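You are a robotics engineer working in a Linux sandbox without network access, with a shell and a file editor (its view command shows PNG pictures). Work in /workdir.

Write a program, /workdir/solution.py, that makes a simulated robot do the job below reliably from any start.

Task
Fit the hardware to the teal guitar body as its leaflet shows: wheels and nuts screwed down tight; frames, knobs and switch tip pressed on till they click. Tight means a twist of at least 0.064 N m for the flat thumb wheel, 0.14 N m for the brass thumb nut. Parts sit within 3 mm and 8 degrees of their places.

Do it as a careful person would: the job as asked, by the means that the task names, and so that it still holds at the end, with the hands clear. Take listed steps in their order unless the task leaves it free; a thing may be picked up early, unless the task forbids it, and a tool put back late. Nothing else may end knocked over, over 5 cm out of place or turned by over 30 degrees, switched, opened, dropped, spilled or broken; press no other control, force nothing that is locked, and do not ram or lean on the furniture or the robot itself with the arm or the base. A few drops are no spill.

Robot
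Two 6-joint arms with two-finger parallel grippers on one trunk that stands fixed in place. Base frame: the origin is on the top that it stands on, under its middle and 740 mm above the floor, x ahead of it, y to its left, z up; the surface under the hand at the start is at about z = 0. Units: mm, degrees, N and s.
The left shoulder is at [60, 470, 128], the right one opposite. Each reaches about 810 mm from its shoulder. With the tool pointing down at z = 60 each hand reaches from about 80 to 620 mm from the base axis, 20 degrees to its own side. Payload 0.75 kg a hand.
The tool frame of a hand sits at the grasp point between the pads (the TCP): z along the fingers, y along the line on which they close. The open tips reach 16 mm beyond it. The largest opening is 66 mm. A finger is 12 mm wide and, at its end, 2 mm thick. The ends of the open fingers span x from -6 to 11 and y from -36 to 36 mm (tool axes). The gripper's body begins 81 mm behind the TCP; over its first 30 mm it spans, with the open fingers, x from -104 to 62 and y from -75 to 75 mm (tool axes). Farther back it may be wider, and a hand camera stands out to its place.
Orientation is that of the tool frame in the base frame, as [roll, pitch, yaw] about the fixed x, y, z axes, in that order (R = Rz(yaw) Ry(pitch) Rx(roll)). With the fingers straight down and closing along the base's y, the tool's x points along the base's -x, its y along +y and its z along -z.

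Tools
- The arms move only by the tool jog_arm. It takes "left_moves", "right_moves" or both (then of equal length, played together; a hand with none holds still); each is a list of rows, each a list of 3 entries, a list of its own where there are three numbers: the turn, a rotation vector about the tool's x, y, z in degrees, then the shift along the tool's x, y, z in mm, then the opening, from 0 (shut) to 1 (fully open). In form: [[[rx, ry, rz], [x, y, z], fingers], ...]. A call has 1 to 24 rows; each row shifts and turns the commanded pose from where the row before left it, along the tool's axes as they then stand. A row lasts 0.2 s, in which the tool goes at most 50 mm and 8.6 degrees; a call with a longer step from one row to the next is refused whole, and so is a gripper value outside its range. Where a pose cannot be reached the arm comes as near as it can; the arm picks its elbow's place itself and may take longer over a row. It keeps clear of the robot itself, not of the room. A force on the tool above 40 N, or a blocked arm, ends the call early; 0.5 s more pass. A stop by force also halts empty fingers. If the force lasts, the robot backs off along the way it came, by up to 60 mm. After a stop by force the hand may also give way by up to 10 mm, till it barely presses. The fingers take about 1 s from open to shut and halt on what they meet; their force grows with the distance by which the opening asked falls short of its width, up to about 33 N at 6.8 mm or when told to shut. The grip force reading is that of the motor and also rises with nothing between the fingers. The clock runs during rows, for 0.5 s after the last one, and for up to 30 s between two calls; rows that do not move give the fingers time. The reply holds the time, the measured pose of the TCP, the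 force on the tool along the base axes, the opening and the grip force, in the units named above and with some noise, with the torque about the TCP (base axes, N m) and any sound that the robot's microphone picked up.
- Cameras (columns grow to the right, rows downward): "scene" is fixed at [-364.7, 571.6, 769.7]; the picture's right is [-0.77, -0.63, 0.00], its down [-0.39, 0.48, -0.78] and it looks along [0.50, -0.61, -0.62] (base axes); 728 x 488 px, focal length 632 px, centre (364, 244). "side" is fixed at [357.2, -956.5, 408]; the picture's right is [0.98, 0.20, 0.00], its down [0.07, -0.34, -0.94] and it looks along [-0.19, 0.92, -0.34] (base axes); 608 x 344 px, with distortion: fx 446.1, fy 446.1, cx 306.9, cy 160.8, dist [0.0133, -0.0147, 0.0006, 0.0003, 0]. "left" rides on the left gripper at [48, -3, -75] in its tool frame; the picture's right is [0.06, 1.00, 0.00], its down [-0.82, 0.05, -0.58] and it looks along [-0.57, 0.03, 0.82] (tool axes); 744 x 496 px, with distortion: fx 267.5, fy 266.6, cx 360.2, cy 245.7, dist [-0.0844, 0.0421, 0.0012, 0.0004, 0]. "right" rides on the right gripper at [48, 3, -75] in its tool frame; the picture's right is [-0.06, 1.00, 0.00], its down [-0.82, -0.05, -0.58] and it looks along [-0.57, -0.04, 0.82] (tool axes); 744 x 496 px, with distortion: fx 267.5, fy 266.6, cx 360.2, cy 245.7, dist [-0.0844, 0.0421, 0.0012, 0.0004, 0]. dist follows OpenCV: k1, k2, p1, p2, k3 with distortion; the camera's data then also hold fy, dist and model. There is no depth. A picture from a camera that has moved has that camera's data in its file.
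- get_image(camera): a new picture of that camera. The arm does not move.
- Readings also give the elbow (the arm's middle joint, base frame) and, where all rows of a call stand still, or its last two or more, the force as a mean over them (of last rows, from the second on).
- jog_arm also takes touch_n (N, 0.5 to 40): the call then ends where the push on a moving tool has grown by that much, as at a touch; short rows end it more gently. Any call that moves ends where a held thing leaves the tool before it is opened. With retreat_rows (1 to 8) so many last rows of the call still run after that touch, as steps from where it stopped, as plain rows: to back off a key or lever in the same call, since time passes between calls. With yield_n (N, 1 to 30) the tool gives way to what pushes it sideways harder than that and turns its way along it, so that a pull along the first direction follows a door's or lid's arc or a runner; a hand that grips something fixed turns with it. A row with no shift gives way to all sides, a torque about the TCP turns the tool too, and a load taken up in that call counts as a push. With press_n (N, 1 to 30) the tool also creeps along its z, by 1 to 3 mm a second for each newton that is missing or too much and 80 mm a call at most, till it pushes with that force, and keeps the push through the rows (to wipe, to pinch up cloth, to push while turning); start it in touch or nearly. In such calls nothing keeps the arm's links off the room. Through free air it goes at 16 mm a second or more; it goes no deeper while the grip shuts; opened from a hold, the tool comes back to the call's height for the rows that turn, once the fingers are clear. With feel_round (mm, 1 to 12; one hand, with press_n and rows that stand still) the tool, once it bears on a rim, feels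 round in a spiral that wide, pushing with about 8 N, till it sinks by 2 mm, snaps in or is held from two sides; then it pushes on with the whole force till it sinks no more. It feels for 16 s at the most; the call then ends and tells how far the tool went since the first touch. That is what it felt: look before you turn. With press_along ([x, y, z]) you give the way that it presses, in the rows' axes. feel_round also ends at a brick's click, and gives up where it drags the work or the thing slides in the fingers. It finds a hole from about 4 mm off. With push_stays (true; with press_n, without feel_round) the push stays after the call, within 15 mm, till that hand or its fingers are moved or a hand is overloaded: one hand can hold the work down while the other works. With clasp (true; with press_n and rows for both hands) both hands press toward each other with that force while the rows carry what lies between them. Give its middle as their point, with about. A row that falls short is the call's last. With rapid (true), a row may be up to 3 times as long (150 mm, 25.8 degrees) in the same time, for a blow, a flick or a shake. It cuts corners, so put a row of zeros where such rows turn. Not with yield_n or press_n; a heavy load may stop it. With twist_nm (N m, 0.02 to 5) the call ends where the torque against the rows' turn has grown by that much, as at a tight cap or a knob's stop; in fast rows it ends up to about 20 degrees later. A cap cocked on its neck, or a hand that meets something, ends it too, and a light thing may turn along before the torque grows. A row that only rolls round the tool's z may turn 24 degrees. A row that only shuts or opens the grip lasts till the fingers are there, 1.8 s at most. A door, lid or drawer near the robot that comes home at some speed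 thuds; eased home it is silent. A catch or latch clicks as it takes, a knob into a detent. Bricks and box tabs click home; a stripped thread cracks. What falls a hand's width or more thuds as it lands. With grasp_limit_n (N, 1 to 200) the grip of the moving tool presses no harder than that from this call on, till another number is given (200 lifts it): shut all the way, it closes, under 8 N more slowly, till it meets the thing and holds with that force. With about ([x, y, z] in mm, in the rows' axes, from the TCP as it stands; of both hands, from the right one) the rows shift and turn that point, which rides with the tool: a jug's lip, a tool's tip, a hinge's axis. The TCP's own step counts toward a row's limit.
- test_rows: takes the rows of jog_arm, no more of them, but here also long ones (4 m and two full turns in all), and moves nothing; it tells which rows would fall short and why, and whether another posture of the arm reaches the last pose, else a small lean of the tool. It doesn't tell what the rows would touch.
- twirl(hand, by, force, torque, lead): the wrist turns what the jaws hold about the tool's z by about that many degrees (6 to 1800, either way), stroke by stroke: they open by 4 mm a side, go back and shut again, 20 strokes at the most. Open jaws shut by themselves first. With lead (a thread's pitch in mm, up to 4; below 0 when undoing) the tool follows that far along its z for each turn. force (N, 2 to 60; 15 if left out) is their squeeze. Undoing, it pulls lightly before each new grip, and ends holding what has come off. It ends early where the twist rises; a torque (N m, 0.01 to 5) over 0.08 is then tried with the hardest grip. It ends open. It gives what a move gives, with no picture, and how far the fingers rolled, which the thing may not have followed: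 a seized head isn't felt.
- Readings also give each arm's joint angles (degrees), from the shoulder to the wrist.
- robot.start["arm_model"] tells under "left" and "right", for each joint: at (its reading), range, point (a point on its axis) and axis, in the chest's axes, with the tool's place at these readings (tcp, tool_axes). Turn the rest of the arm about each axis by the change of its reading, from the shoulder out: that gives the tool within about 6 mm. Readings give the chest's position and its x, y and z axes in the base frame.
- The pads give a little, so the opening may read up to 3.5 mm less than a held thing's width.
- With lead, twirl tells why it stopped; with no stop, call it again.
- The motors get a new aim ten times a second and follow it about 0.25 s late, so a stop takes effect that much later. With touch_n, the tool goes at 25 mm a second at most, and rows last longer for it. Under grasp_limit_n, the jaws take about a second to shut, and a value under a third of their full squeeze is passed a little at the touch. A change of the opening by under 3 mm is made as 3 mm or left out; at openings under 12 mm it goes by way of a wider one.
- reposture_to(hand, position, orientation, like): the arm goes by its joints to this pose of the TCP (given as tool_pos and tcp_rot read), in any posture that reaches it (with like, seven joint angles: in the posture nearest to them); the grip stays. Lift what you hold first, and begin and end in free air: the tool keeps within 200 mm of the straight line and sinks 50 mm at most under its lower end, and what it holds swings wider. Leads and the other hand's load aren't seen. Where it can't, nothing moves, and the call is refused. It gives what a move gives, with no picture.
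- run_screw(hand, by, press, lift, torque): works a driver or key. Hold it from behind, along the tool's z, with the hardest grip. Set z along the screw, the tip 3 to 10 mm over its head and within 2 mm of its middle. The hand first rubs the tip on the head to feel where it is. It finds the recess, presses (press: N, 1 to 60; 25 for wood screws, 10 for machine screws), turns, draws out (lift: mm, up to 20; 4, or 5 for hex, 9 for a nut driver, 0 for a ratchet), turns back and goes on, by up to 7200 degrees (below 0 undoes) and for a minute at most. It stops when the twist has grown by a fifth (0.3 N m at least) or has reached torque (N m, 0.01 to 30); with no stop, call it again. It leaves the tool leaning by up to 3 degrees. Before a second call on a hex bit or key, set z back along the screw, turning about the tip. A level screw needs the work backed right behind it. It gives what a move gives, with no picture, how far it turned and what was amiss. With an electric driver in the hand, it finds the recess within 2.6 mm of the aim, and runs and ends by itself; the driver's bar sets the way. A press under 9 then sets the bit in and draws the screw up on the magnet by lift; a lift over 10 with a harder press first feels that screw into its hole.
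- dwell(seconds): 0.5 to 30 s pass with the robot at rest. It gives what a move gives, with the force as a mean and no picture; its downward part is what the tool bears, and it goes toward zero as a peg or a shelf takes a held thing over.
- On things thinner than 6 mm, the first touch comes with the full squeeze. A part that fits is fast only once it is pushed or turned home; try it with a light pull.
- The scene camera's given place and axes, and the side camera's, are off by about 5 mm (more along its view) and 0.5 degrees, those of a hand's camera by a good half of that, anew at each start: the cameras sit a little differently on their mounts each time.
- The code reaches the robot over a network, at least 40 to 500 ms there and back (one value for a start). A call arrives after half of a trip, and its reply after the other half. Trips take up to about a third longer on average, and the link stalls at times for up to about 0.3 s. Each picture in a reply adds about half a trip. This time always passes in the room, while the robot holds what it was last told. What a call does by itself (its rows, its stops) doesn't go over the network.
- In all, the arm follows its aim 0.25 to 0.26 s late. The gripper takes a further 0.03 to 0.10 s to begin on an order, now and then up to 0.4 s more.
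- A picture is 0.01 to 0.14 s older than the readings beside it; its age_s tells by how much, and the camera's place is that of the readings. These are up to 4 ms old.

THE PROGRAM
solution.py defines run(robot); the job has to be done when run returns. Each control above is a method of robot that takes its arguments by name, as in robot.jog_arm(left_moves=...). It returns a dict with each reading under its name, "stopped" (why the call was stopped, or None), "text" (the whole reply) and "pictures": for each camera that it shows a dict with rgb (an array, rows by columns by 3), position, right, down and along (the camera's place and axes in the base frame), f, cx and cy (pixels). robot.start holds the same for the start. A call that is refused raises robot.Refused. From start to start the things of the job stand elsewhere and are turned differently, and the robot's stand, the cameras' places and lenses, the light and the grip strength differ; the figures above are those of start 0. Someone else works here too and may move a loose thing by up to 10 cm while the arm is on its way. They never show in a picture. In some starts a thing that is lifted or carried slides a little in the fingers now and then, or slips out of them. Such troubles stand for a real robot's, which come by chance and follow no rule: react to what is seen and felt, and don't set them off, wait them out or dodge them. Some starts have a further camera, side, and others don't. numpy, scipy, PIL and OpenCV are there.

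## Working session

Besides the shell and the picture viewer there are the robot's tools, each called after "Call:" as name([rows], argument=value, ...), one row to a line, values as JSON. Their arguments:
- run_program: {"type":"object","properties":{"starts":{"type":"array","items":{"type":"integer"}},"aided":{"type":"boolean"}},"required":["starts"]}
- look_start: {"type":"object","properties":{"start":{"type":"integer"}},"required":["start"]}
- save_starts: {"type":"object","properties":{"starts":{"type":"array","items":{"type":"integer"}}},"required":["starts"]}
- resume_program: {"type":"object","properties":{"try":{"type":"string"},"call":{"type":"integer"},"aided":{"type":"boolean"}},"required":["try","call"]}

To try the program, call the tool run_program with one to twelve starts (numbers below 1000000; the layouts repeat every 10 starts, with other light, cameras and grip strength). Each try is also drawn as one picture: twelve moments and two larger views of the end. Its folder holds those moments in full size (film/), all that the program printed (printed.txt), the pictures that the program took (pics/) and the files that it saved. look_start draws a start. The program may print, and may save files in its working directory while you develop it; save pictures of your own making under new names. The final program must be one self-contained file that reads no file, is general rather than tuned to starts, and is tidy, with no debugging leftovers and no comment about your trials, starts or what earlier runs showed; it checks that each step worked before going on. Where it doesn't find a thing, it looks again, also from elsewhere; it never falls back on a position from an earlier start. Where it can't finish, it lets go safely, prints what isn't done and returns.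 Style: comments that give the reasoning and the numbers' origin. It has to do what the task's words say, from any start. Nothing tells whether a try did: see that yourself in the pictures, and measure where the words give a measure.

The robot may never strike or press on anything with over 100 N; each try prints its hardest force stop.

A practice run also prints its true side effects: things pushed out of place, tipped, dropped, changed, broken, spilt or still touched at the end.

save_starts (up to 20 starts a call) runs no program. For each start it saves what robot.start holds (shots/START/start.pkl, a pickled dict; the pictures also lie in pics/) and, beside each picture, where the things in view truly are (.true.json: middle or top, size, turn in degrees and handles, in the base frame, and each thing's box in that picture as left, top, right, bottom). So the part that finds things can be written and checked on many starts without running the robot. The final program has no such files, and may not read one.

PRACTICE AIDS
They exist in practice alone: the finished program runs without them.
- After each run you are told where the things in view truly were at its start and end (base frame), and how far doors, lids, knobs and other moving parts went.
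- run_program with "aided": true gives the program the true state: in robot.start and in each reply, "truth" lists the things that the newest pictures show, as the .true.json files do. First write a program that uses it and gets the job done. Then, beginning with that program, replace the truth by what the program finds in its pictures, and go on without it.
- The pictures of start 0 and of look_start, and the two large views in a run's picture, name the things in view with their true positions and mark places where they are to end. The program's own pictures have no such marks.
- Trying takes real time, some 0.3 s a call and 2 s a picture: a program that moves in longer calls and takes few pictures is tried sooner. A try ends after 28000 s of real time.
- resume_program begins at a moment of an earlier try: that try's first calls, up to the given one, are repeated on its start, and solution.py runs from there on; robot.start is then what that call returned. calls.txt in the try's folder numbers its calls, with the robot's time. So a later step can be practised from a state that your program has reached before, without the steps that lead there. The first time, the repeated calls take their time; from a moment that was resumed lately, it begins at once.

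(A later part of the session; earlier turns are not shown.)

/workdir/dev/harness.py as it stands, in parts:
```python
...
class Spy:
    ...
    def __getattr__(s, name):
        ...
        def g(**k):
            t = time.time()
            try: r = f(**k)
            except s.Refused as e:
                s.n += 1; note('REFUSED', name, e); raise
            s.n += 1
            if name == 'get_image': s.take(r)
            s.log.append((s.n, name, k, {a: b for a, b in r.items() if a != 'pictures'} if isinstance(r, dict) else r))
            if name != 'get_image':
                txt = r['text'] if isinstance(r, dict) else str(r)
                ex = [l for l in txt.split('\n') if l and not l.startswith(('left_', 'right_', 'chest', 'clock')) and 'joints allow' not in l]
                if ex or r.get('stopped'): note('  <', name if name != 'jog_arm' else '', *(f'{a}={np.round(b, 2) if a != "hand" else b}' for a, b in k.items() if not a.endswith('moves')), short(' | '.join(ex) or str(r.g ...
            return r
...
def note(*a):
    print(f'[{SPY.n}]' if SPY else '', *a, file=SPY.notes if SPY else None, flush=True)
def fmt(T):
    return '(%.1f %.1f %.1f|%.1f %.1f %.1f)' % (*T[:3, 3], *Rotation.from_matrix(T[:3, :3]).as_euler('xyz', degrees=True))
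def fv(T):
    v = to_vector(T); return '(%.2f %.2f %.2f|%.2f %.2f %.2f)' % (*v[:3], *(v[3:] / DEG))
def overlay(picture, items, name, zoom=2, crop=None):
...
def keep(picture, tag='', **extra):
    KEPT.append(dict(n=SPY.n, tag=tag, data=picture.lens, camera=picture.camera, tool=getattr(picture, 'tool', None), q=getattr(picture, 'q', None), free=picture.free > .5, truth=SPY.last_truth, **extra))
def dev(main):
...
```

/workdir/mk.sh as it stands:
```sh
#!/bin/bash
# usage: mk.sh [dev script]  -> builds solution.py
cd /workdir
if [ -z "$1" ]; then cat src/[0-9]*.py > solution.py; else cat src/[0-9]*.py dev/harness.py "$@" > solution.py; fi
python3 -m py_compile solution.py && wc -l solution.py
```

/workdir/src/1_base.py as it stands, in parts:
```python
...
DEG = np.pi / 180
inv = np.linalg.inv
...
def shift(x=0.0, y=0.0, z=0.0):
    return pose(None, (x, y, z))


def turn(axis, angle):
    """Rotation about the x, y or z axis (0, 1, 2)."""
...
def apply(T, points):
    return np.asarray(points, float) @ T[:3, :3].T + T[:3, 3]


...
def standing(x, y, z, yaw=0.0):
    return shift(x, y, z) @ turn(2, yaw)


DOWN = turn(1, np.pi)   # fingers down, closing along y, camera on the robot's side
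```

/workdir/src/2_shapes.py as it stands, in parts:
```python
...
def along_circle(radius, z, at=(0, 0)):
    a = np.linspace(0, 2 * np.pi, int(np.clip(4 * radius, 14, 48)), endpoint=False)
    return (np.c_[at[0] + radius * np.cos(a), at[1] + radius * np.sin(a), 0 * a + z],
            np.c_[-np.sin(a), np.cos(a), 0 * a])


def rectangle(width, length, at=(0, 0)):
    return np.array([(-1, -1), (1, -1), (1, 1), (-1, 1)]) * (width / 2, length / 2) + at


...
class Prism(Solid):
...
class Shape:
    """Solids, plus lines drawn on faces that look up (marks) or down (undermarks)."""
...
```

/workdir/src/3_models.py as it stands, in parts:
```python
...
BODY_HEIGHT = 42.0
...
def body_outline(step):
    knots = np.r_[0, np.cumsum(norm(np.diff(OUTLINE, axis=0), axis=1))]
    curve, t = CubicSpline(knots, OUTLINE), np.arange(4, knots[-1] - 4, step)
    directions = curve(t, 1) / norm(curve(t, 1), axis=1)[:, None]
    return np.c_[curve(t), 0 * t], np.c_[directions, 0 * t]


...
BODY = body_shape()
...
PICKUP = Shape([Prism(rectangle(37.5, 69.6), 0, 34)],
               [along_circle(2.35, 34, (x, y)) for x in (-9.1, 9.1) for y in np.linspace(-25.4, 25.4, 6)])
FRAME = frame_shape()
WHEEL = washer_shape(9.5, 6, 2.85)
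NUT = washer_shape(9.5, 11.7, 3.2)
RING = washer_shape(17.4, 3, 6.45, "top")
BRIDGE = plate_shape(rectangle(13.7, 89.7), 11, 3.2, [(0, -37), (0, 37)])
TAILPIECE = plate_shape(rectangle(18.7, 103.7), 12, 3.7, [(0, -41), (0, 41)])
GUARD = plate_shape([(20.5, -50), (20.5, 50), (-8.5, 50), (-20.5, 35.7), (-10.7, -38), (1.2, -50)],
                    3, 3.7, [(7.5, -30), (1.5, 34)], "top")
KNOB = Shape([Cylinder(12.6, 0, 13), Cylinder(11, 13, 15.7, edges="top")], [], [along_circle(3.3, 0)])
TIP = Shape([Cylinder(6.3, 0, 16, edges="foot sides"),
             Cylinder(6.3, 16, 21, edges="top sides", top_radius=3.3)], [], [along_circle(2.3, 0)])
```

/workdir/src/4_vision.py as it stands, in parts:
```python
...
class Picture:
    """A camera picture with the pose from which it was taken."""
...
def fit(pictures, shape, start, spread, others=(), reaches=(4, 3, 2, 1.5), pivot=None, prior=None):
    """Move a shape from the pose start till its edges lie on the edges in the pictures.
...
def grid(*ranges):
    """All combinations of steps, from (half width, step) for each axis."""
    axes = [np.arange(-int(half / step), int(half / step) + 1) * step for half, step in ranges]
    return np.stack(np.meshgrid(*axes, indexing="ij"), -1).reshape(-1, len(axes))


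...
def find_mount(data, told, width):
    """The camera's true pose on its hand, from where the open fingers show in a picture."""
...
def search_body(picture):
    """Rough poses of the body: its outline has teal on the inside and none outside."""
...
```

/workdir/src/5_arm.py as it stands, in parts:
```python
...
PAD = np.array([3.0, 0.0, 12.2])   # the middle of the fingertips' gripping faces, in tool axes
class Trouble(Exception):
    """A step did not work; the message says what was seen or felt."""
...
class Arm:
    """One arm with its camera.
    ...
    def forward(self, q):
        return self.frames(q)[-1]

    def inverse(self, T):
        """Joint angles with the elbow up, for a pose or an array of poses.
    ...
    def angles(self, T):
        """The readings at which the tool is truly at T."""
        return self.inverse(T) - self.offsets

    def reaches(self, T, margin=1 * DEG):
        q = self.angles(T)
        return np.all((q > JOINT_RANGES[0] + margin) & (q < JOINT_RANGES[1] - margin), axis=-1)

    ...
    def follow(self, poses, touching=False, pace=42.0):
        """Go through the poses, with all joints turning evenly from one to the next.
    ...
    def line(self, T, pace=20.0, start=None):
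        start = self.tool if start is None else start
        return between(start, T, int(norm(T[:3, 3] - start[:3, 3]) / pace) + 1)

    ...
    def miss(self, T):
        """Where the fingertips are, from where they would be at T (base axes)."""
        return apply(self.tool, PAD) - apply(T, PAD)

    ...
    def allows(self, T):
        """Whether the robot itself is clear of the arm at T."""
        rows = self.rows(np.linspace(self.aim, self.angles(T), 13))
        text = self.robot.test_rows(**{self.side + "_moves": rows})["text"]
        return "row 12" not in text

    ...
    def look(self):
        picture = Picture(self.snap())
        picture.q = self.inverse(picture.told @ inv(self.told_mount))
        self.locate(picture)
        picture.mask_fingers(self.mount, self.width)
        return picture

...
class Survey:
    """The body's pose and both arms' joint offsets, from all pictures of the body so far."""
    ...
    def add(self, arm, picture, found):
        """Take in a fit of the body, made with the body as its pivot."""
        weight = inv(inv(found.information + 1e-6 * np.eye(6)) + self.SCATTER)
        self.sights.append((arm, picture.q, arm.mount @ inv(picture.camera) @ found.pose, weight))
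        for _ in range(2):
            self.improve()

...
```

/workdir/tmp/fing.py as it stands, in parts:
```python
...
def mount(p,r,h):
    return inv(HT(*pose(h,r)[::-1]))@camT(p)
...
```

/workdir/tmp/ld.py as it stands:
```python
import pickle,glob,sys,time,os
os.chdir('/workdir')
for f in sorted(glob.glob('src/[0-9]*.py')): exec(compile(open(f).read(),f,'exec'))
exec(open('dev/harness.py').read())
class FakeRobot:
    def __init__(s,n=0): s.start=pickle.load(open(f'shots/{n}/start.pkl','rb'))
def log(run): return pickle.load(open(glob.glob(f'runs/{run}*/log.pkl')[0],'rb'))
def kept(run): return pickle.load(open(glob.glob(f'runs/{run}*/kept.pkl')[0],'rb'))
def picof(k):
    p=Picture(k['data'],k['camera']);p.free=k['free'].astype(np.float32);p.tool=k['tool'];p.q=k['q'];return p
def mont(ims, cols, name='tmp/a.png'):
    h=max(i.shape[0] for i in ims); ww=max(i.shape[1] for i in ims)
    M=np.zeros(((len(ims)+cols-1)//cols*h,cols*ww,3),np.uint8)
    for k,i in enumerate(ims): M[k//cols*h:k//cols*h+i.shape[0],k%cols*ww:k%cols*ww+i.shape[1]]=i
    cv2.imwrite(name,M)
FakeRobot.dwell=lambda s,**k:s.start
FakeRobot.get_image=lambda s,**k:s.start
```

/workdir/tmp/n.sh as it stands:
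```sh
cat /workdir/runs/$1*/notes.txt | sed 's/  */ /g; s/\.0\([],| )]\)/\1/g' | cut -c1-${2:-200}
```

```bash
cd /workdir; python3 - <<'E'
import re
s=open('src/5_arm.py').read()
s=s.replace('''        """Whether the robot itself is clear of the arm at T."""
        rows = self.rows(np.linspace(self.aim, self.angles(T), 13))
        text = self.robot.test_rows(**{self.side + "_moves": rows})["text"]
        return "row 12" not in text''','''        """Whether the arm can swing to T without meeting the robot itself."""
        rows = self.rows(np.linspace(self.aim, self.angles(T), 13))
        return "fall short" not in self.robot.test_rows(**{self.side + "_moves": rows})["text"]''')
open('src/5_arm.py','w').write(s)
s=open('src/3_models.py').read()
s+='''
# width lies between the jaws, grip is the pads' height over the underside, and spins counts
# the turns about z that leave a part the same (a round one is tried in 24).
Kind = namedtuple("Kind", "name shape width length height grip spins")
ROUND = 24
SILVER_PICKUP = Kind("silver pickup", PICKUP, 37.5, 69.6, 34, 27, 2)
BLACK_PICKUP = Kind("black pickup", PICKUP, 37.5, 69.6, 34, 27, 2)
CREAM_FRAME = Kind("pickup frame", FRAME, 47.2, 90, 9, 5.5, 2)
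THUMB_WHEEL = Kind("thumb wheel", WHEEL, 19, 19, 6, 4.5, ROUND)
BLACK_TAILPIECE = Kind("tailpiece", TAILPIECE, 18.7, 103.7, 12, 6.5, 2)
SILVER_BRIDGE = Kind("bridge", BRIDGE, 13.7, 89.7, 14, 6.5, 2)
THUMB_NUT = Kind("thumb nut", NUT, 19, 19, 11.7, 7, ROUND)
SWITCH_RING = Kind("switch ring", RING, 34.8, 34.8, 3, 3, ROUND)
PICKGUARD = Kind("pickguard", GUARD, 36, 100, 3, 2, 1)
SWITCH_TIP = Kind("switch tip", TIP, 12.6, 12.6, 21, 11, ROUND)
GOLD_KNOB = Kind("gold knob", KNOB, 25.2, 25.2, 15.7, 7.5, ROUND)
BLACK_KNOB = Kind("black knob", KNOB, 25.2, 25.2, 15.7, 7.5, ROUND)

# The leaflet's card has its origin in the middle of its foot and x up its face.
CARD_WIDTH, CARD_LENGTH, CARD_SLOPE = 425, 300, 59 * DEG
CARD = Shape([Prism(rectangle(CARD_LENGTH, CARD_WIDTH, (CARD_LENGTH / 2, 0)), -1, 0, "top")])
'''
open('src/3_models.py','w').write(s)
E
cat > src/6_plan.py <<'E'


# ---------------------------------------------------------------- room for the hand

def block(*ranges, step=20):
    axes = [np.linspace(a, b, int((b - a) / step) + 2) for a, b in ranges]
    return np.stack(np.meshgrid(*axes), -1).reshape(-1, 3)


# Behind the fingers (tool axes): their rail, the camera, the housing opposite it, the wrist.
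HAND_POINTS = np.vstack([block((-45, 62), (-75, 75), (-111, -81)), block((36, 62), (-15, 15), (-81, -68)),
                         block((-104, -45), (-25, 25), (-111, -84)),
                         block((-125, -45), (-25, 25), (-160, -111), step=28),
                         block((-35, 35), (-35, 35), (-235, -111), step=40)])


def finger_points(opening):
    """The fingers are wedges that widen all round from a tip of 9 by 2 mm."""
    return np.array([(x, side * (opening / 2 + y), 16.2 - s)
                     for s in (0, 4, 9, 15, 22, 30, 40, 52, 66, 82)
                     for x in np.linspace(-1 - 0.36 * s, 8 + 0.2 * s, 3)
                     for y in (0.1 * s, min(1.9 + 0.457 * s, 34)) for side in (-1, 1)])


def corner_points(shape):
    return np.vstack([rim[0] for solid in shape.solids for rim in (solid.top, solid.foot)])


def columns(shape, T):
    """Height and plan outline of each of a shape's solids."""
    solids = [apply(T, np.vstack([solid.top[0], solid.foot[0]])) for solid in shape.solids]
    return [(p[:, 2].max(), cv2.convexHull(p[:, :2].astype(np.float32))[:, 0]) for p in solids]


class Terrain:
    """A height map of all that the hand has to stay above.

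    Nothing on the bench overhangs, so from a pose that is clear the way straight up is too.
    """

    CELL, CORNER, SIZE = 2.0, np.array([-300, -900]), (600, 900)

    def __init__(self, columns):
        heights = np.zeros(self.SIZE, np.float32)
        for height, outline in sorted(columns, key=lambda column: column[0]):
            cv2.fillPoly(heights, [self.cells(np.asarray(outline))[:, ::-1].copy()], float(height))
        # Things are grown by 2 mm for the fingers, which the camera guides, and by 10 mm for the rest.
        self.near, self.wide = (cv2.dilate(heights, cv2.getStructuringElement(cv2.MORPH_ELLIPSE, (n, n)))
                                for n in (3, 11))

    def cells(self, points):
        cells = np.round((points[..., :2] - self.CORNER) / self.CELL).astype(np.int32)
        return cells.clip(0, np.array(self.SIZE, np.int32) - 1)

    def room(self, heights, poses, points):
        """For each of an array of poses, the least height of its points over a map."""
        placed = points @ poses[:, :3, :3].transpose(0, 2, 1) + poses[:, None, :3, 3]
        cells = self.cells(placed)
        return (placed[..., 2] - heights[cells[..., 0], cells[..., 1]]).min(1)


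def raised(poses, heights):
    poses = poses.copy()
    poses[..., 2, 3] += heights
    return poses


def strain(arm, tools, rise=0):
    """How ill each of an array of poses suits the arm; infinite if it, or rise above it, is out of reach.

    Small steps are coarse with the elbow stretched or the wrist straight.
    """
    q = arm.angles(raised(tools, rise)) / DEG
    cost = ((55 - q[:, 2]).clip(0) / 22) ** 2 + ((35 - q[:, 4]).clip(0) / 15) ** 2
    cost += (q[:, 5] / 400) ** 2 + ((np.abs(q[:, 0]) - 68).clip(0) / 6) ** 2
    reached = arm.reaches(tools, 3 * DEG) & arm.reaches(raised(tools, rise), 3 * DEG)
    return np.where(reached, cost, np.inf)


def effort(arm, terrain, tools, opening, rise):
    """The cost of working at each of an array of tool poses, and how far to stay above it.

    A slanting hand sees less well from where its camera is, and a crowded one may touch things.
    """
    cost, lift = strain(arm, tools, rise), np.zeros(len(tools))
    some = np.isfinite(cost) & (tools[:, 2, 2] < -np.cos(58 * DEG))
    T, fingers = tools[some], finger_points(opening)
    lift[some] = (1.2 - terrain.room(terrain.near, T, fingers)).clip(0)
    crowding = (-1.5 - terrain.room(terrain.wide, T, fingers)).clip(0, 8)
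    headroom = terrain.room(terrain.wide, T, HAND_POINTS) + lift[some]
    slant = np.arccos((-T[:, 2, 2]).clip(-1, 1)) / DEG
    cost[some] += ((slant / 25) ** 2 + (-T[:, 2, 0]).clip(0) + lift[some] / 10 + crowding / 8
                   + ((20 - headroom).clip(0) / 12) ** 2 + np.where(headroom < 6, np.inf, 0))
    return np.where(some & (lift < 3.5), cost, np.inf), lift


def spins(count):
    return np.array([turn(2, 2 * np.pi * i / count) for i in range(count)])


def grips(kind, rolls=(0,)):
    """Tool poses in a part's axes: jaws across its width, at all slants about the closing line."""
    sides = (1, -1) if kind.spins == 1 else (1,)
    return np.array([shift(z=kind.grip) @ turn(2, side * np.pi / 2) @ turn(1, pitch * DEG)
                     @ turn(0, roll * DEG) @ DOWN @ shift(*-PAD)
                     for side in sides for roll in rolls for pitch in range(-180, 180, 5)])


Transfer = namedtuple("Transfer", "cost arm pick place goal")


def transfers(arm, terrain, kind, start, goal, rise, rolls=(0,)):
    """For each grip, the arm's best way to take a part from the pose start to goal.

    The tool's pose is pick at start and place at goal, which is turned to suit it.
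    """
    symmetries, tools = spins(kind.spins), grips(kind, rolls)
    picks = (start @ symmetries)[None] @ tools[:, None]
    cost, lift = effort(arm, terrain, picks.reshape(-1, 4, 4), kind.width + OPEN_GAP, PICK_RISE)
    best = np.arange(len(tools)), cost.reshape(len(tools), -1).argmin(1)
    picks = raised(picks[best], lift.reshape(len(tools), -1)[best])
    cost = cost.reshape(len(tools), -1)[best]
    held = (inv(start @ symmetries[best[1]]) @ picks)[np.isfinite(cost)]
    picks, cost = picks[np.isfinite(cost)], cost[np.isfinite(cost)]
    places = (goal @ symmetries)[None] @ held[:, None]
    more, _ = effort(arm, terrain, places.reshape(-1, 4, 4), kind.width + RELEASE_GAP, rise)
    more = more.reshape(len(held), kind.spins)
    return [Transfer(cost[i] + more[i, j], arm, picks[i], places[i, j], goal @ symmetries[j])
            for i, j in enumerate(more.argmin(1)) if np.isfinite(more[i, j])]


OPEN_GAP, RELEASE_GAP = 14, 9   # by how much the jaws are wider than a part
PICK_RISE = 40                  # from this far above its grip the camera finds a part
TRAVEL_HEIGHT = 90              # 20 mm over the tallest of the guitar's hardware
SIGHT = np.array([-0.33, 0, 0.944])   # tool axes; toward the part of the picture that the fingers leave free


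def viewpoint(arm, terrain, point, distance, yaw, pitch=0.0):
    """A tool pose from which the camera sees the point, as near as may be to a yaw and pitch."""
    turns = grid((180 * DEG, 15 * DEG), (40 * DEG, 10 * DEG))
    tools = np.array([turn(2, yaw + a) @ turn(1, pitch + b) @ DOWN for a, b in turns])
    tools[:, :3, 3] = point - tools[:, :3, :3] @ (arm.mount[:3, 3] + distance * SIGHT)
    cost = strain(arm, tools) / 4 + ((turns / (40 * DEG, 20 * DEG)) ** 2).sum(1)
    room = terrain.room(terrain.wide, tools, np.vstack([HAND_POINTS, finger_points(arm.opening)]))
    cost[room < 25] = np.inf
    for i in np.argsort(cost)[:12]:
        if np.isfinite(cost[i]) and arm.allows(tools[i]):
            return tools[i]
    return None


def parking(arm):
    """Out of the other hand's way and clear of the work, near to where the hands start."""
    return standing(300, 380 * np.sign(arm.shoulder[1]), 220) @ DOWN


def travel(arm, terrain, T, load=np.zeros((0, 3))):
    """Go up, swing over and come down at T.  load has the points of a held part, in tool axes."""
    points = np.vstack([finger_points(arm.opening), load])

    def overhead(P):
        lack = max(TRAVEL_HEIGHT - apply(P, np.vstack([points, HAND_POINTS]))[:, 2].min(), 0)
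        options = raised(np.array([P] * 11), np.linspace(lack, 0, 11))
        return options[np.argmax(np.r_[arm.reaches(options[:-1], 6 * DEG), True])]

    up, over = overhead(arm.tool), overhead(T)
    middle = arm.forward((arm.inverse(up) + arm.inverse(over)) / 2)
    for stops in ([], [shift(z=40) @ middle], [shift(z=90) @ middle], [parking(arm)]):
        q = arm.inverse(np.array([up] + stops + [over]))
        way = np.array([arm.forward(p) for a, b in zip(q, q[1:]) for p in np.linspace(a, b, 30)])
        room = np.minimum(terrain.room(terrain.wide, way, points), terrain.room(terrain.wide, way, HAND_POINTS))
        if room.min() > min(12, room[0] - 1, room[-1] - 1) and all(arm.reaches(P) for P in stops):
            arm.follow(arm.line(up, 30) + stops + [over] + arm.line(T, 30, over))
            return
    raise Trouble("the hand has no clear way")
E
cat > dev/x9.py <<'E'
def fixed(arms, body, card):
    circle = lambda r, at: along_circle(r, 0, at)[0][:, :2]
    cols = [(75, circle(48, (0, 0))), (500, circle(30, (-15, 0))), (40, rectangle(1000, 400, (300, 690))), (100, rectangle(1000, 300, (300, -750)))]
    for arm in arms: cols += [(18, circle(108, arm.shoulder[:2])), (300, circle(68, arm.shoulder[:2]))]
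    cols += [(BODY_HEIGHT, apply(body, body_outline(6)[0])[:, :2])] + columns(BODY, body)
    cols += [((s + 12) * np.tan(CARD_SLOPE), apply(card, np.c_[rectangle(200 - s, 560, (100 + s / 2, 0)), np.zeros(4)])[:, :2]) for s in range(0, 150, 12)]
    return cols
def main(robot):
    arms = [Arm(robot, s) for s in ('left', 'right')]
    for arm in arms:
        arm.mount, sup = find_mount(robot.start['pictures'][arm.side], arm.told_mount, arm.width); note(arm.side, sup, fv(inv(arm.told_mount) @ arm.mount))
        arm.follow([parking(arm)])
    pic = Picture(robot.get_image(camera='scene')['pictures']['scene']); keep(pic, 'scene')
    S = Survey(arms, search_body(pic))
    ter = Terrain(fixed(arms, S.body, standing(S.body[0, 3] + 165, 0, 0)))
    for arm, sg in ((arms[1], 1), (arms[0], -1)):
        V = [((0, -40), 45, 260), ((0, -70), 100, 200), ((-70, -60), 0, 190), ((30, -60), 60, 165), ((-80, -90), 130, 165)] if sg > 0 else [((0, 110), 45, 260), ((0, 90), 100, 200), ((-60, 110), 0, 190), ((50, 120), 60, 165), ((-60, 100), 130, 165)]
        for i, (at, yaw, d) in enumerate(V):
            T = viewpoint(arm, ter, apply(S.body, (*at, 0)), d, sg * yaw * DEG)
            if T is None: note('skip'); continue
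            travel(arm, ter, T)
            pic = arm.look(); keep(pic, 'body', side=arm.side)
            B = search_body(pic) if i == 0 else S.body
            f = fit([pic], BODY, B, [10, 10, 10, .07, .07, .07], reaches=(16, 12, 8, 5, 3, 2, 1.5), prior=S.body)
            note(arm.side, i, fv(inv(S.body) @ f.pose), round(f.support, 2), f.count)
            if f.support > .75: S.add(arm, pic, f)
        note('    ', fmt(S.body), arm.offsets / DEG)
        T = viewpoint(arm, ter, np.array([S.body[0, 3] + 240, -sg * 90, 90]), 330, sg * 20 * DEG, -35 * DEG)
        if T is not None: travel(arm, ter, T); keep(arm.look(), 'card', side=arm.side); note('card', fmt(arm.tool))
        y = -330 if sg > 0 else 280
        for at in [(x, y) for x in range(610, 0, -65)] + [(70, -sg * 170), (140, -sg * 130), (110, -sg * 50)]:
            T = viewpoint(arm, ter, np.array([*at, 0.]), 240, 0, 15 * DEG)
            if T is None: note('skip', at); continue
            travel(arm, ter, T); keep(arm.look(), 'scan', side=arm.side); note('scan', at, fmt(arm.tool), arm.miss(T))
        travel(arm, ter, parking(arm))
    pickle.dump((S.body, [(a.side, a.offsets, a.mount) for a in arms]), open('cal.pkl', 'wb'))
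run = dev(main)
E
./mk.sh dev/x9.py; python3 - <<'E'
exec(open('/workdir/tmp/ld.py').read())
print(apply(turn(1,15*DEG)@DOWN, SIGHT), apply(turn(1,-35*DEG)@DOWN, SIGHT))
E
```

```text
1084 solution.py
[ 0.07  0.   -1.  ] [ 0.81  0.   -0.58]
```

Call:
run_program(starts=[0], aided=true)

```text
start 0: the program ran to its end; ended at 119 s after 123 calls; force stops 0; side effects: none; picture: runs/017_start0/film.png
truly, at the start (base frame, mm): silver pickup middle [85.0, 195.0, 17.0], turned 68.0 degrees; black pickup middle [299.0, 231.0, 17.0], turned -29.0 degrees; silver bridge middle [535.0, -346.0, 7.0], turned 93.0 degrees; black tailpiece middle [77.0, -309.0, 6.0], turned -106.0 degrees; black switch ring middle [432.0, 236.0, 16.0], turned -91.0 degrees; white pickguard middle [432.0, 341.0, 16.0], turned -91.0 degrees; cream pickup frame middle [195.0, 278.0, 5.0], turned -61.0 degrees; cream pickup frame middle [315.0, 328.0, 5.0], turned -68.0 degrees; flat thumb wheel middle [363.0, -298.0, 15.0], turned -94.0 degrees; brass thumb nut middle [266.0, -422.0, 6.0], turned -98.0 degrees; flat thumb wheel middle [418.0, -302.0, 15.0], turned -94.0 degrees; brass thumb nut middle [332.0, -426.0, 12.0], turned 137.0 degrees; gold guitar knob middle [191.0, -454.0, 8.0], turned -104.0 degrees; gold guitar knob middle [245.0, -258.0, 8.0], turned -179.0 degrees; black guitar knob middle [138.0, -103.0, 8.0], turned 57.0 degrees; black guitar knob middle [520.0, -270.0, 8.0], turned 73.0 degrees
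truly, at the end (base frame, mm): silver pickup middle [85.0, 195.0, 17.0], turned 68.0 degrees; black pickup middle [299.0, 231.0, 17.0], turned -29.0 degrees; silver bridge middle [535.0, -346.0, 7.0], turned 93.0 degrees; black tailpiece middle [77.0, -309.0, 6.0], turned -106.0 degrees; black switch ring middle [432.0, 236.0, 16.0], turned -91.0 degrees; white pickguard middle [432.0, 341.0, 16.0], turned -91.0 degrees; cream pickup frame middle [195.0, 278.0, 5.0], turned -61.0 degrees; cream pickup frame middle [315.0, 328.0, 5.0], turned -68.0 degrees; flat thumb wheel middle [363.0, -298.0, 15.0], turned -94.0 degrees; brass thumb nut middle [266.0, -422.0, 6.0], turned -98.0 degrees; flat thumb wheel middle [418.0, -302.0, 15.0], turned -94.0 degrees; brass thumb nut middle [332.0, -426.0, 12.0], turned 137.0 degrees; gold guitar knob middle [191.0, -454.0, 8.0], turned -104.0 degrees; gold guitar knob middle [245.0, -258.0, 8.0], turned -179.0 degrees; black guitar knob middle [138.0, -103.0, 8.0], turned 57.0 degrees; black guitar knob middle [520.0, -270.0, 8.0], turned 73.0 degrees
```

```bash
cd /workdir; tmp/n.sh 017 130; cat > tmp/t4.py <<'E'
exec(open('tmp/ld.py').read())
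K=[k for k in kept(sys.argv[1]) if k['tag'] in('scan','card')]
mont([cv2.resize(overlay(picof(k),[], '',1),None,fx=.55,fy=.55,interpolation=cv2.INTER_AREA) for k in K],5)
E
python3 tmp/t4.py 017
```

```text
[4] left 0.9507042253521126 (1.21 2.25 -0.29|0.17 0.16 -0.04)
[5] right 0.9791666666666666 (-1.44 -1.32 -1.08|-0.01 -0.07 -0.06)
[8] < test_rows every row is in reach
[10] right 0 (-1.32 20.58 1.74|1.90 1.21 -3.83) 0.97 580
[11] < test_rows every row is in reach
[13] right 1 (0.63 0.78 -0.25|0.04 0.17 -0.05) 0.96 683
[14] < test_rows every row is in reach
[16] right 2 (-0.74 0.48 0.14|-0.01 -0.26 0.03) 0.94 589
[17] < test_rows every row is in reach
[19] right 3 (0.05 -0.39 0.85|0.08 -0.01 -0.02) 0.98 463
[20] < test_rows every row is in reach
[22] right 4 (1.00 0.60 -0.71|-0.17 0.11 0.00) 0.94 340
[22] (340.3 -65.9 41.1|0 -0 -0.3) [ 0.01 -0.78 1.2 -2.19 0.24 -1.04]
[23] < test_rows every row is in reach
[25] card (407.3 -155.6 247|179.8 34.7 -160.2)
[26] < test_rows every row is in reach
[28] scan (610, -330) (540.1 -332.2 137|178.9 14.4 179.5) [-1.7 0.29 -0.57]
[29] < test_rows every row is in reach
[31] scan (545, -330) (528.3 -330.3 152.4|-179.8 -4.9 -179.8) [ 0.45 1.91 -0.27]
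[32] < test_rows every row is in reach
[34] scan (480, -330) (491.2 -331.2 149.2|180 -15.4 -179.9) [ 1.47 1. -3.99]
[35] < test_rows every row is in reach
[37] scan (415, -330) (424.9 -332.8 155.1|-179.9 -14.6 180) [ 0.3 -0.56 1.74]
[38] < test_rows every row is in reach
[40] scan (350, -330) (358.8 -332.6 153.8|179.9 -14.7 -179.9) [-0.75 -0.35 0.51]
[41] < test_rows every row is in reach
[43] scan (285, -330) (295.4 -332.4 153.2|180 -14.7 179.8) [ 0.77 -0.18 -0.14]
[44] < test_rows every row is in reach
[46] scan (220, -330) (229.2 -332.8 154|179.9 -14.5 180) [-0.33 -0.6 0.63]
[47] < test_rows every row is in reach
[49] scan (155, -330) (163.9 -333.4 153.7|-179.7 -14.9 -179.6) [-0.73 -1.33 0.44]
[50] < test_rows every row is in reach
[52] scan (90, -330) (125.4 -323.7 147.8|-179.4 -25.8 -165.5) [-0.15 -0.95 -1.4 ]
[53] < test_rows every row is in reach
[55] scan (25, -330) (58.7 -312.6 150.8|179.8 -23.9 -150) [1.45 1.4 1.36]
[56] < test_rows every row is in reach
[58] scan (70, -170) (106 -171.9 146.3|-179.6 -25.3 -179.8) [-0.18 0.16 -2.94]
[59] < test_rows every row is in reach
[61] scan (140, -130) (150.6 -132.1 152.9|-179.7 -15.1 179.6) [ 0.92 0.12 -0.4 ]
[62] < test_rows every row is in reach
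[64] scan (110, -50) (145.5 -51.8 149.9|-179.9 -24.8 -179.9) [-0.59 0.32 0.61]
[66] < test_rows every row is in reach
[68] left 0 (5.38 5.43 -0.03|-0.06 -1.63 1.04) 0.95 622
[69] < test_rows every row is in reach
[71] left 1 (-0.86 -0.78 0.46|-0.04 0.09 0.01) 0.91 714
[72] < test_rows every row is in reach
[74] left 2 (0.28 0.19 0.09|0.03 0.13 -0.01) 0.95 513
[75] < test_rows every row is in reach
[77] left 3 (0.32 -0.34 -0.33|0.05 -0.05 0.02) 0.91 474
[78] < test_rows every row is in reach
[80] left 4 (-0.63 0.10 0.29|-0.05 0.11 -0.02) 0.91 411
[80] (336.9 -61.6 41.1|0 -0 0.1) [ 0.25 0.58 -1.05 -1.32 1.34 0.79]
[81] < test_rows every row is in reach
[83] card (401.1 155.1 247.2|-179.4 35 159.9)
[84] < test_rows every row is in reach
[86] scan (610, 280) (516.7 281.7 121.9|-179.5 24.6 -179.5) [-0.71 0.47 -0.36]
[87] < test_rows every row is in reach
[89] scan (545, 280) (528.8 269.5 152.3|179.9 -5.2 -150.3) [ 0.87 -1.89 0.13]
[90] < test_rows every row is in reach
[92] scan (480, 280) (461.3 281.6 149.5|179.7 -5 -179.8) [ 0.4 0.52 -2.7 ]
[93] < test_rows every row is in reach
[95] scan (415, 280) (423.1 281.7 154.4|-179.7 -14.8 179.9) [0.51 0.55 1.22]
[96] < test_rows every row is in reach
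[98] scan (350, 280) (357.7 281.1 154.2|-179.8 -14.9 179.9) [ 0.14 -0.07 0.96]
[99] < test_rows every row is in reach
[101] scan (285, 280) (292.2 281 153.6|-180 -14.7 180) [-0.29 -0.14 0.38]
[102] < test_rows every row is in reach
[104] scan (220, 280) (227.8 282 153.1|179.8 -14.5 -180) [ 0.3 0.9 -0.11]
[105] < test_rows every row is in reach
[107] scan (155, 280) (161.5 278.5 153.6|-179.7 -14.8 -180) [-1.07 -2.67 0.36]
[108] < test_rows every row is in reach
[110] scan (90, 280) (99.7 282.7 153.7|179.9 -14.9 -179.9) [2.1 1.51 0.49]
[111] < test_rows every row is in reach
[113] scan (25, 280) (57.7 280.6 148.1|179.4 -24.9 -179.9) [-1.32 -0.42 -1.43]
[114] < test_rows every row is in reach
[116] scan (70, 170) (104.2 173 149.8|179.8 -25.1 -179.6) [0.08 1.88 0.32]
[117] < test_rows every row is in reach
[119] scan (140, 130) (149.4 131 153.8|-180 -15.2 -180) [ 1.78 -0.11 0.63]
[120] < test_rows every row is in reach
[122] scan (110, 50) (143.1 51.3 148.5|179.8 -24.8 179.7) [-0.95 0.23 -1.07]
[123] real 54 cpu 2
```

View /workdir/tmp/a.png

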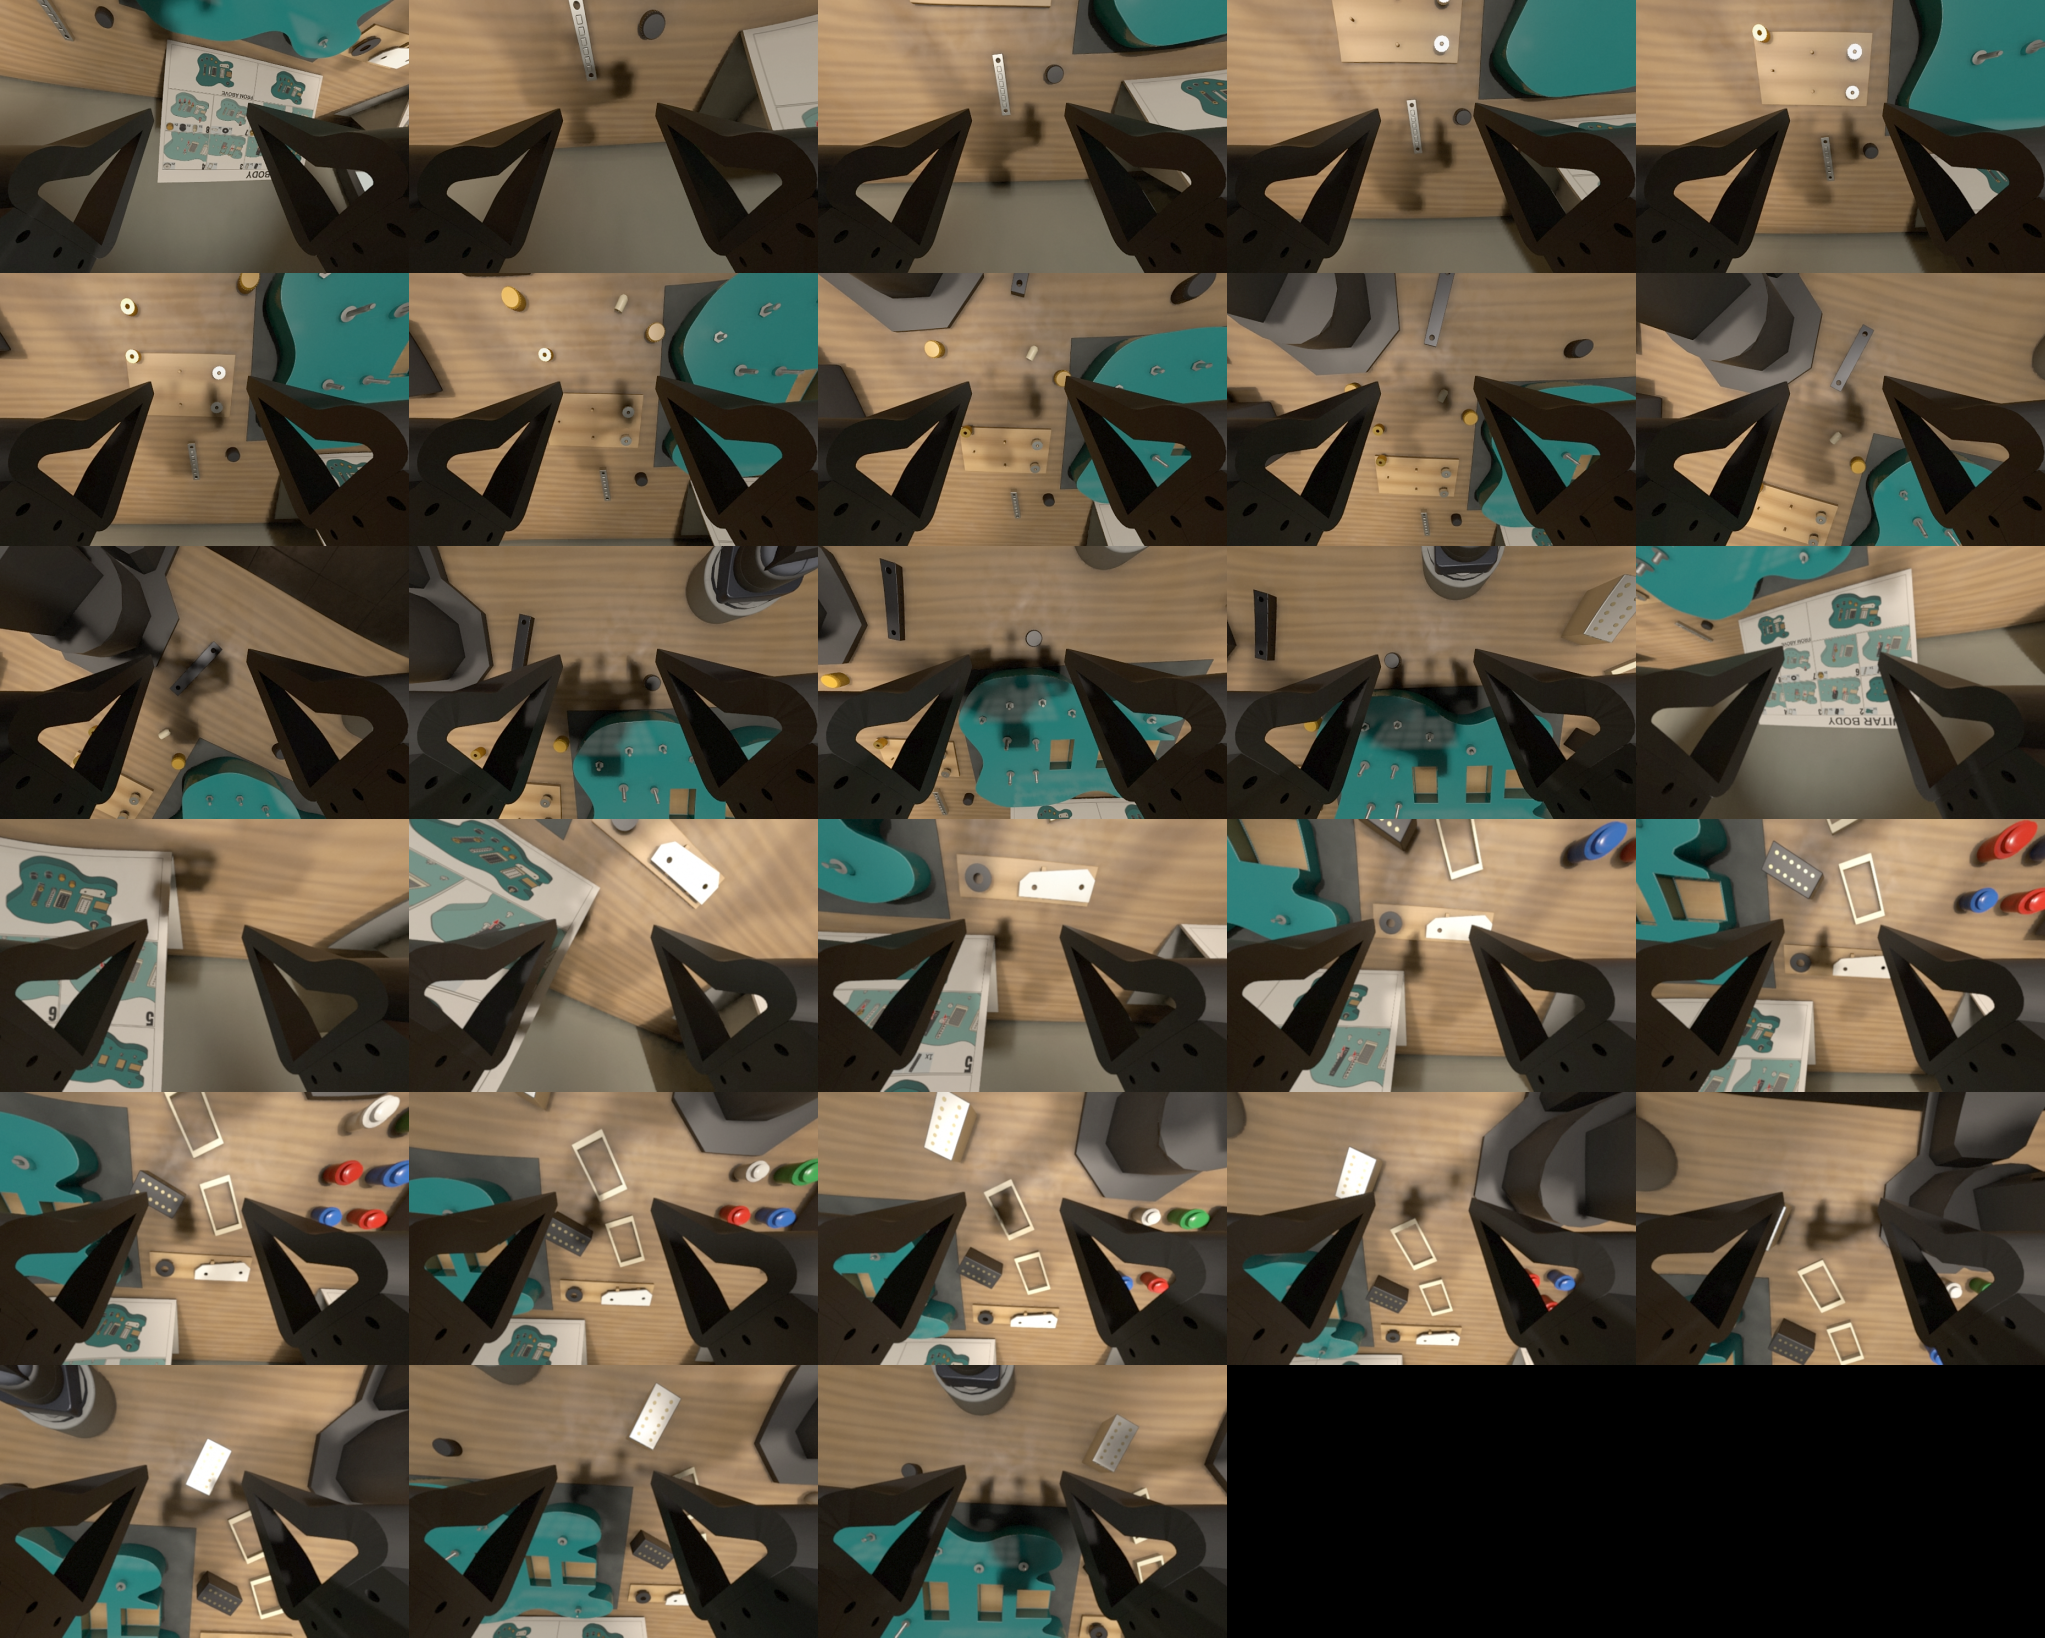

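```bash
cd /workdir; python3 - <<'E'
s=open('dev/harness.py').read()
s=s.replace("if name != 'get_image':\n                txt","if name != 'get_image' and 'every row is in reach' not in r['text']:\n                txt")
open('dev/harness.py','w').write(s)
s=open('dev/x9.py').read()
s=s.replace("cols = [(75,","cols = [(500, rectangle(200, 1800, (775, 0))), (75,")
open('dev/x9.py','w').write(s)
E
./mk.sh dev/x9.py
```

```text
1084 solution.py
```

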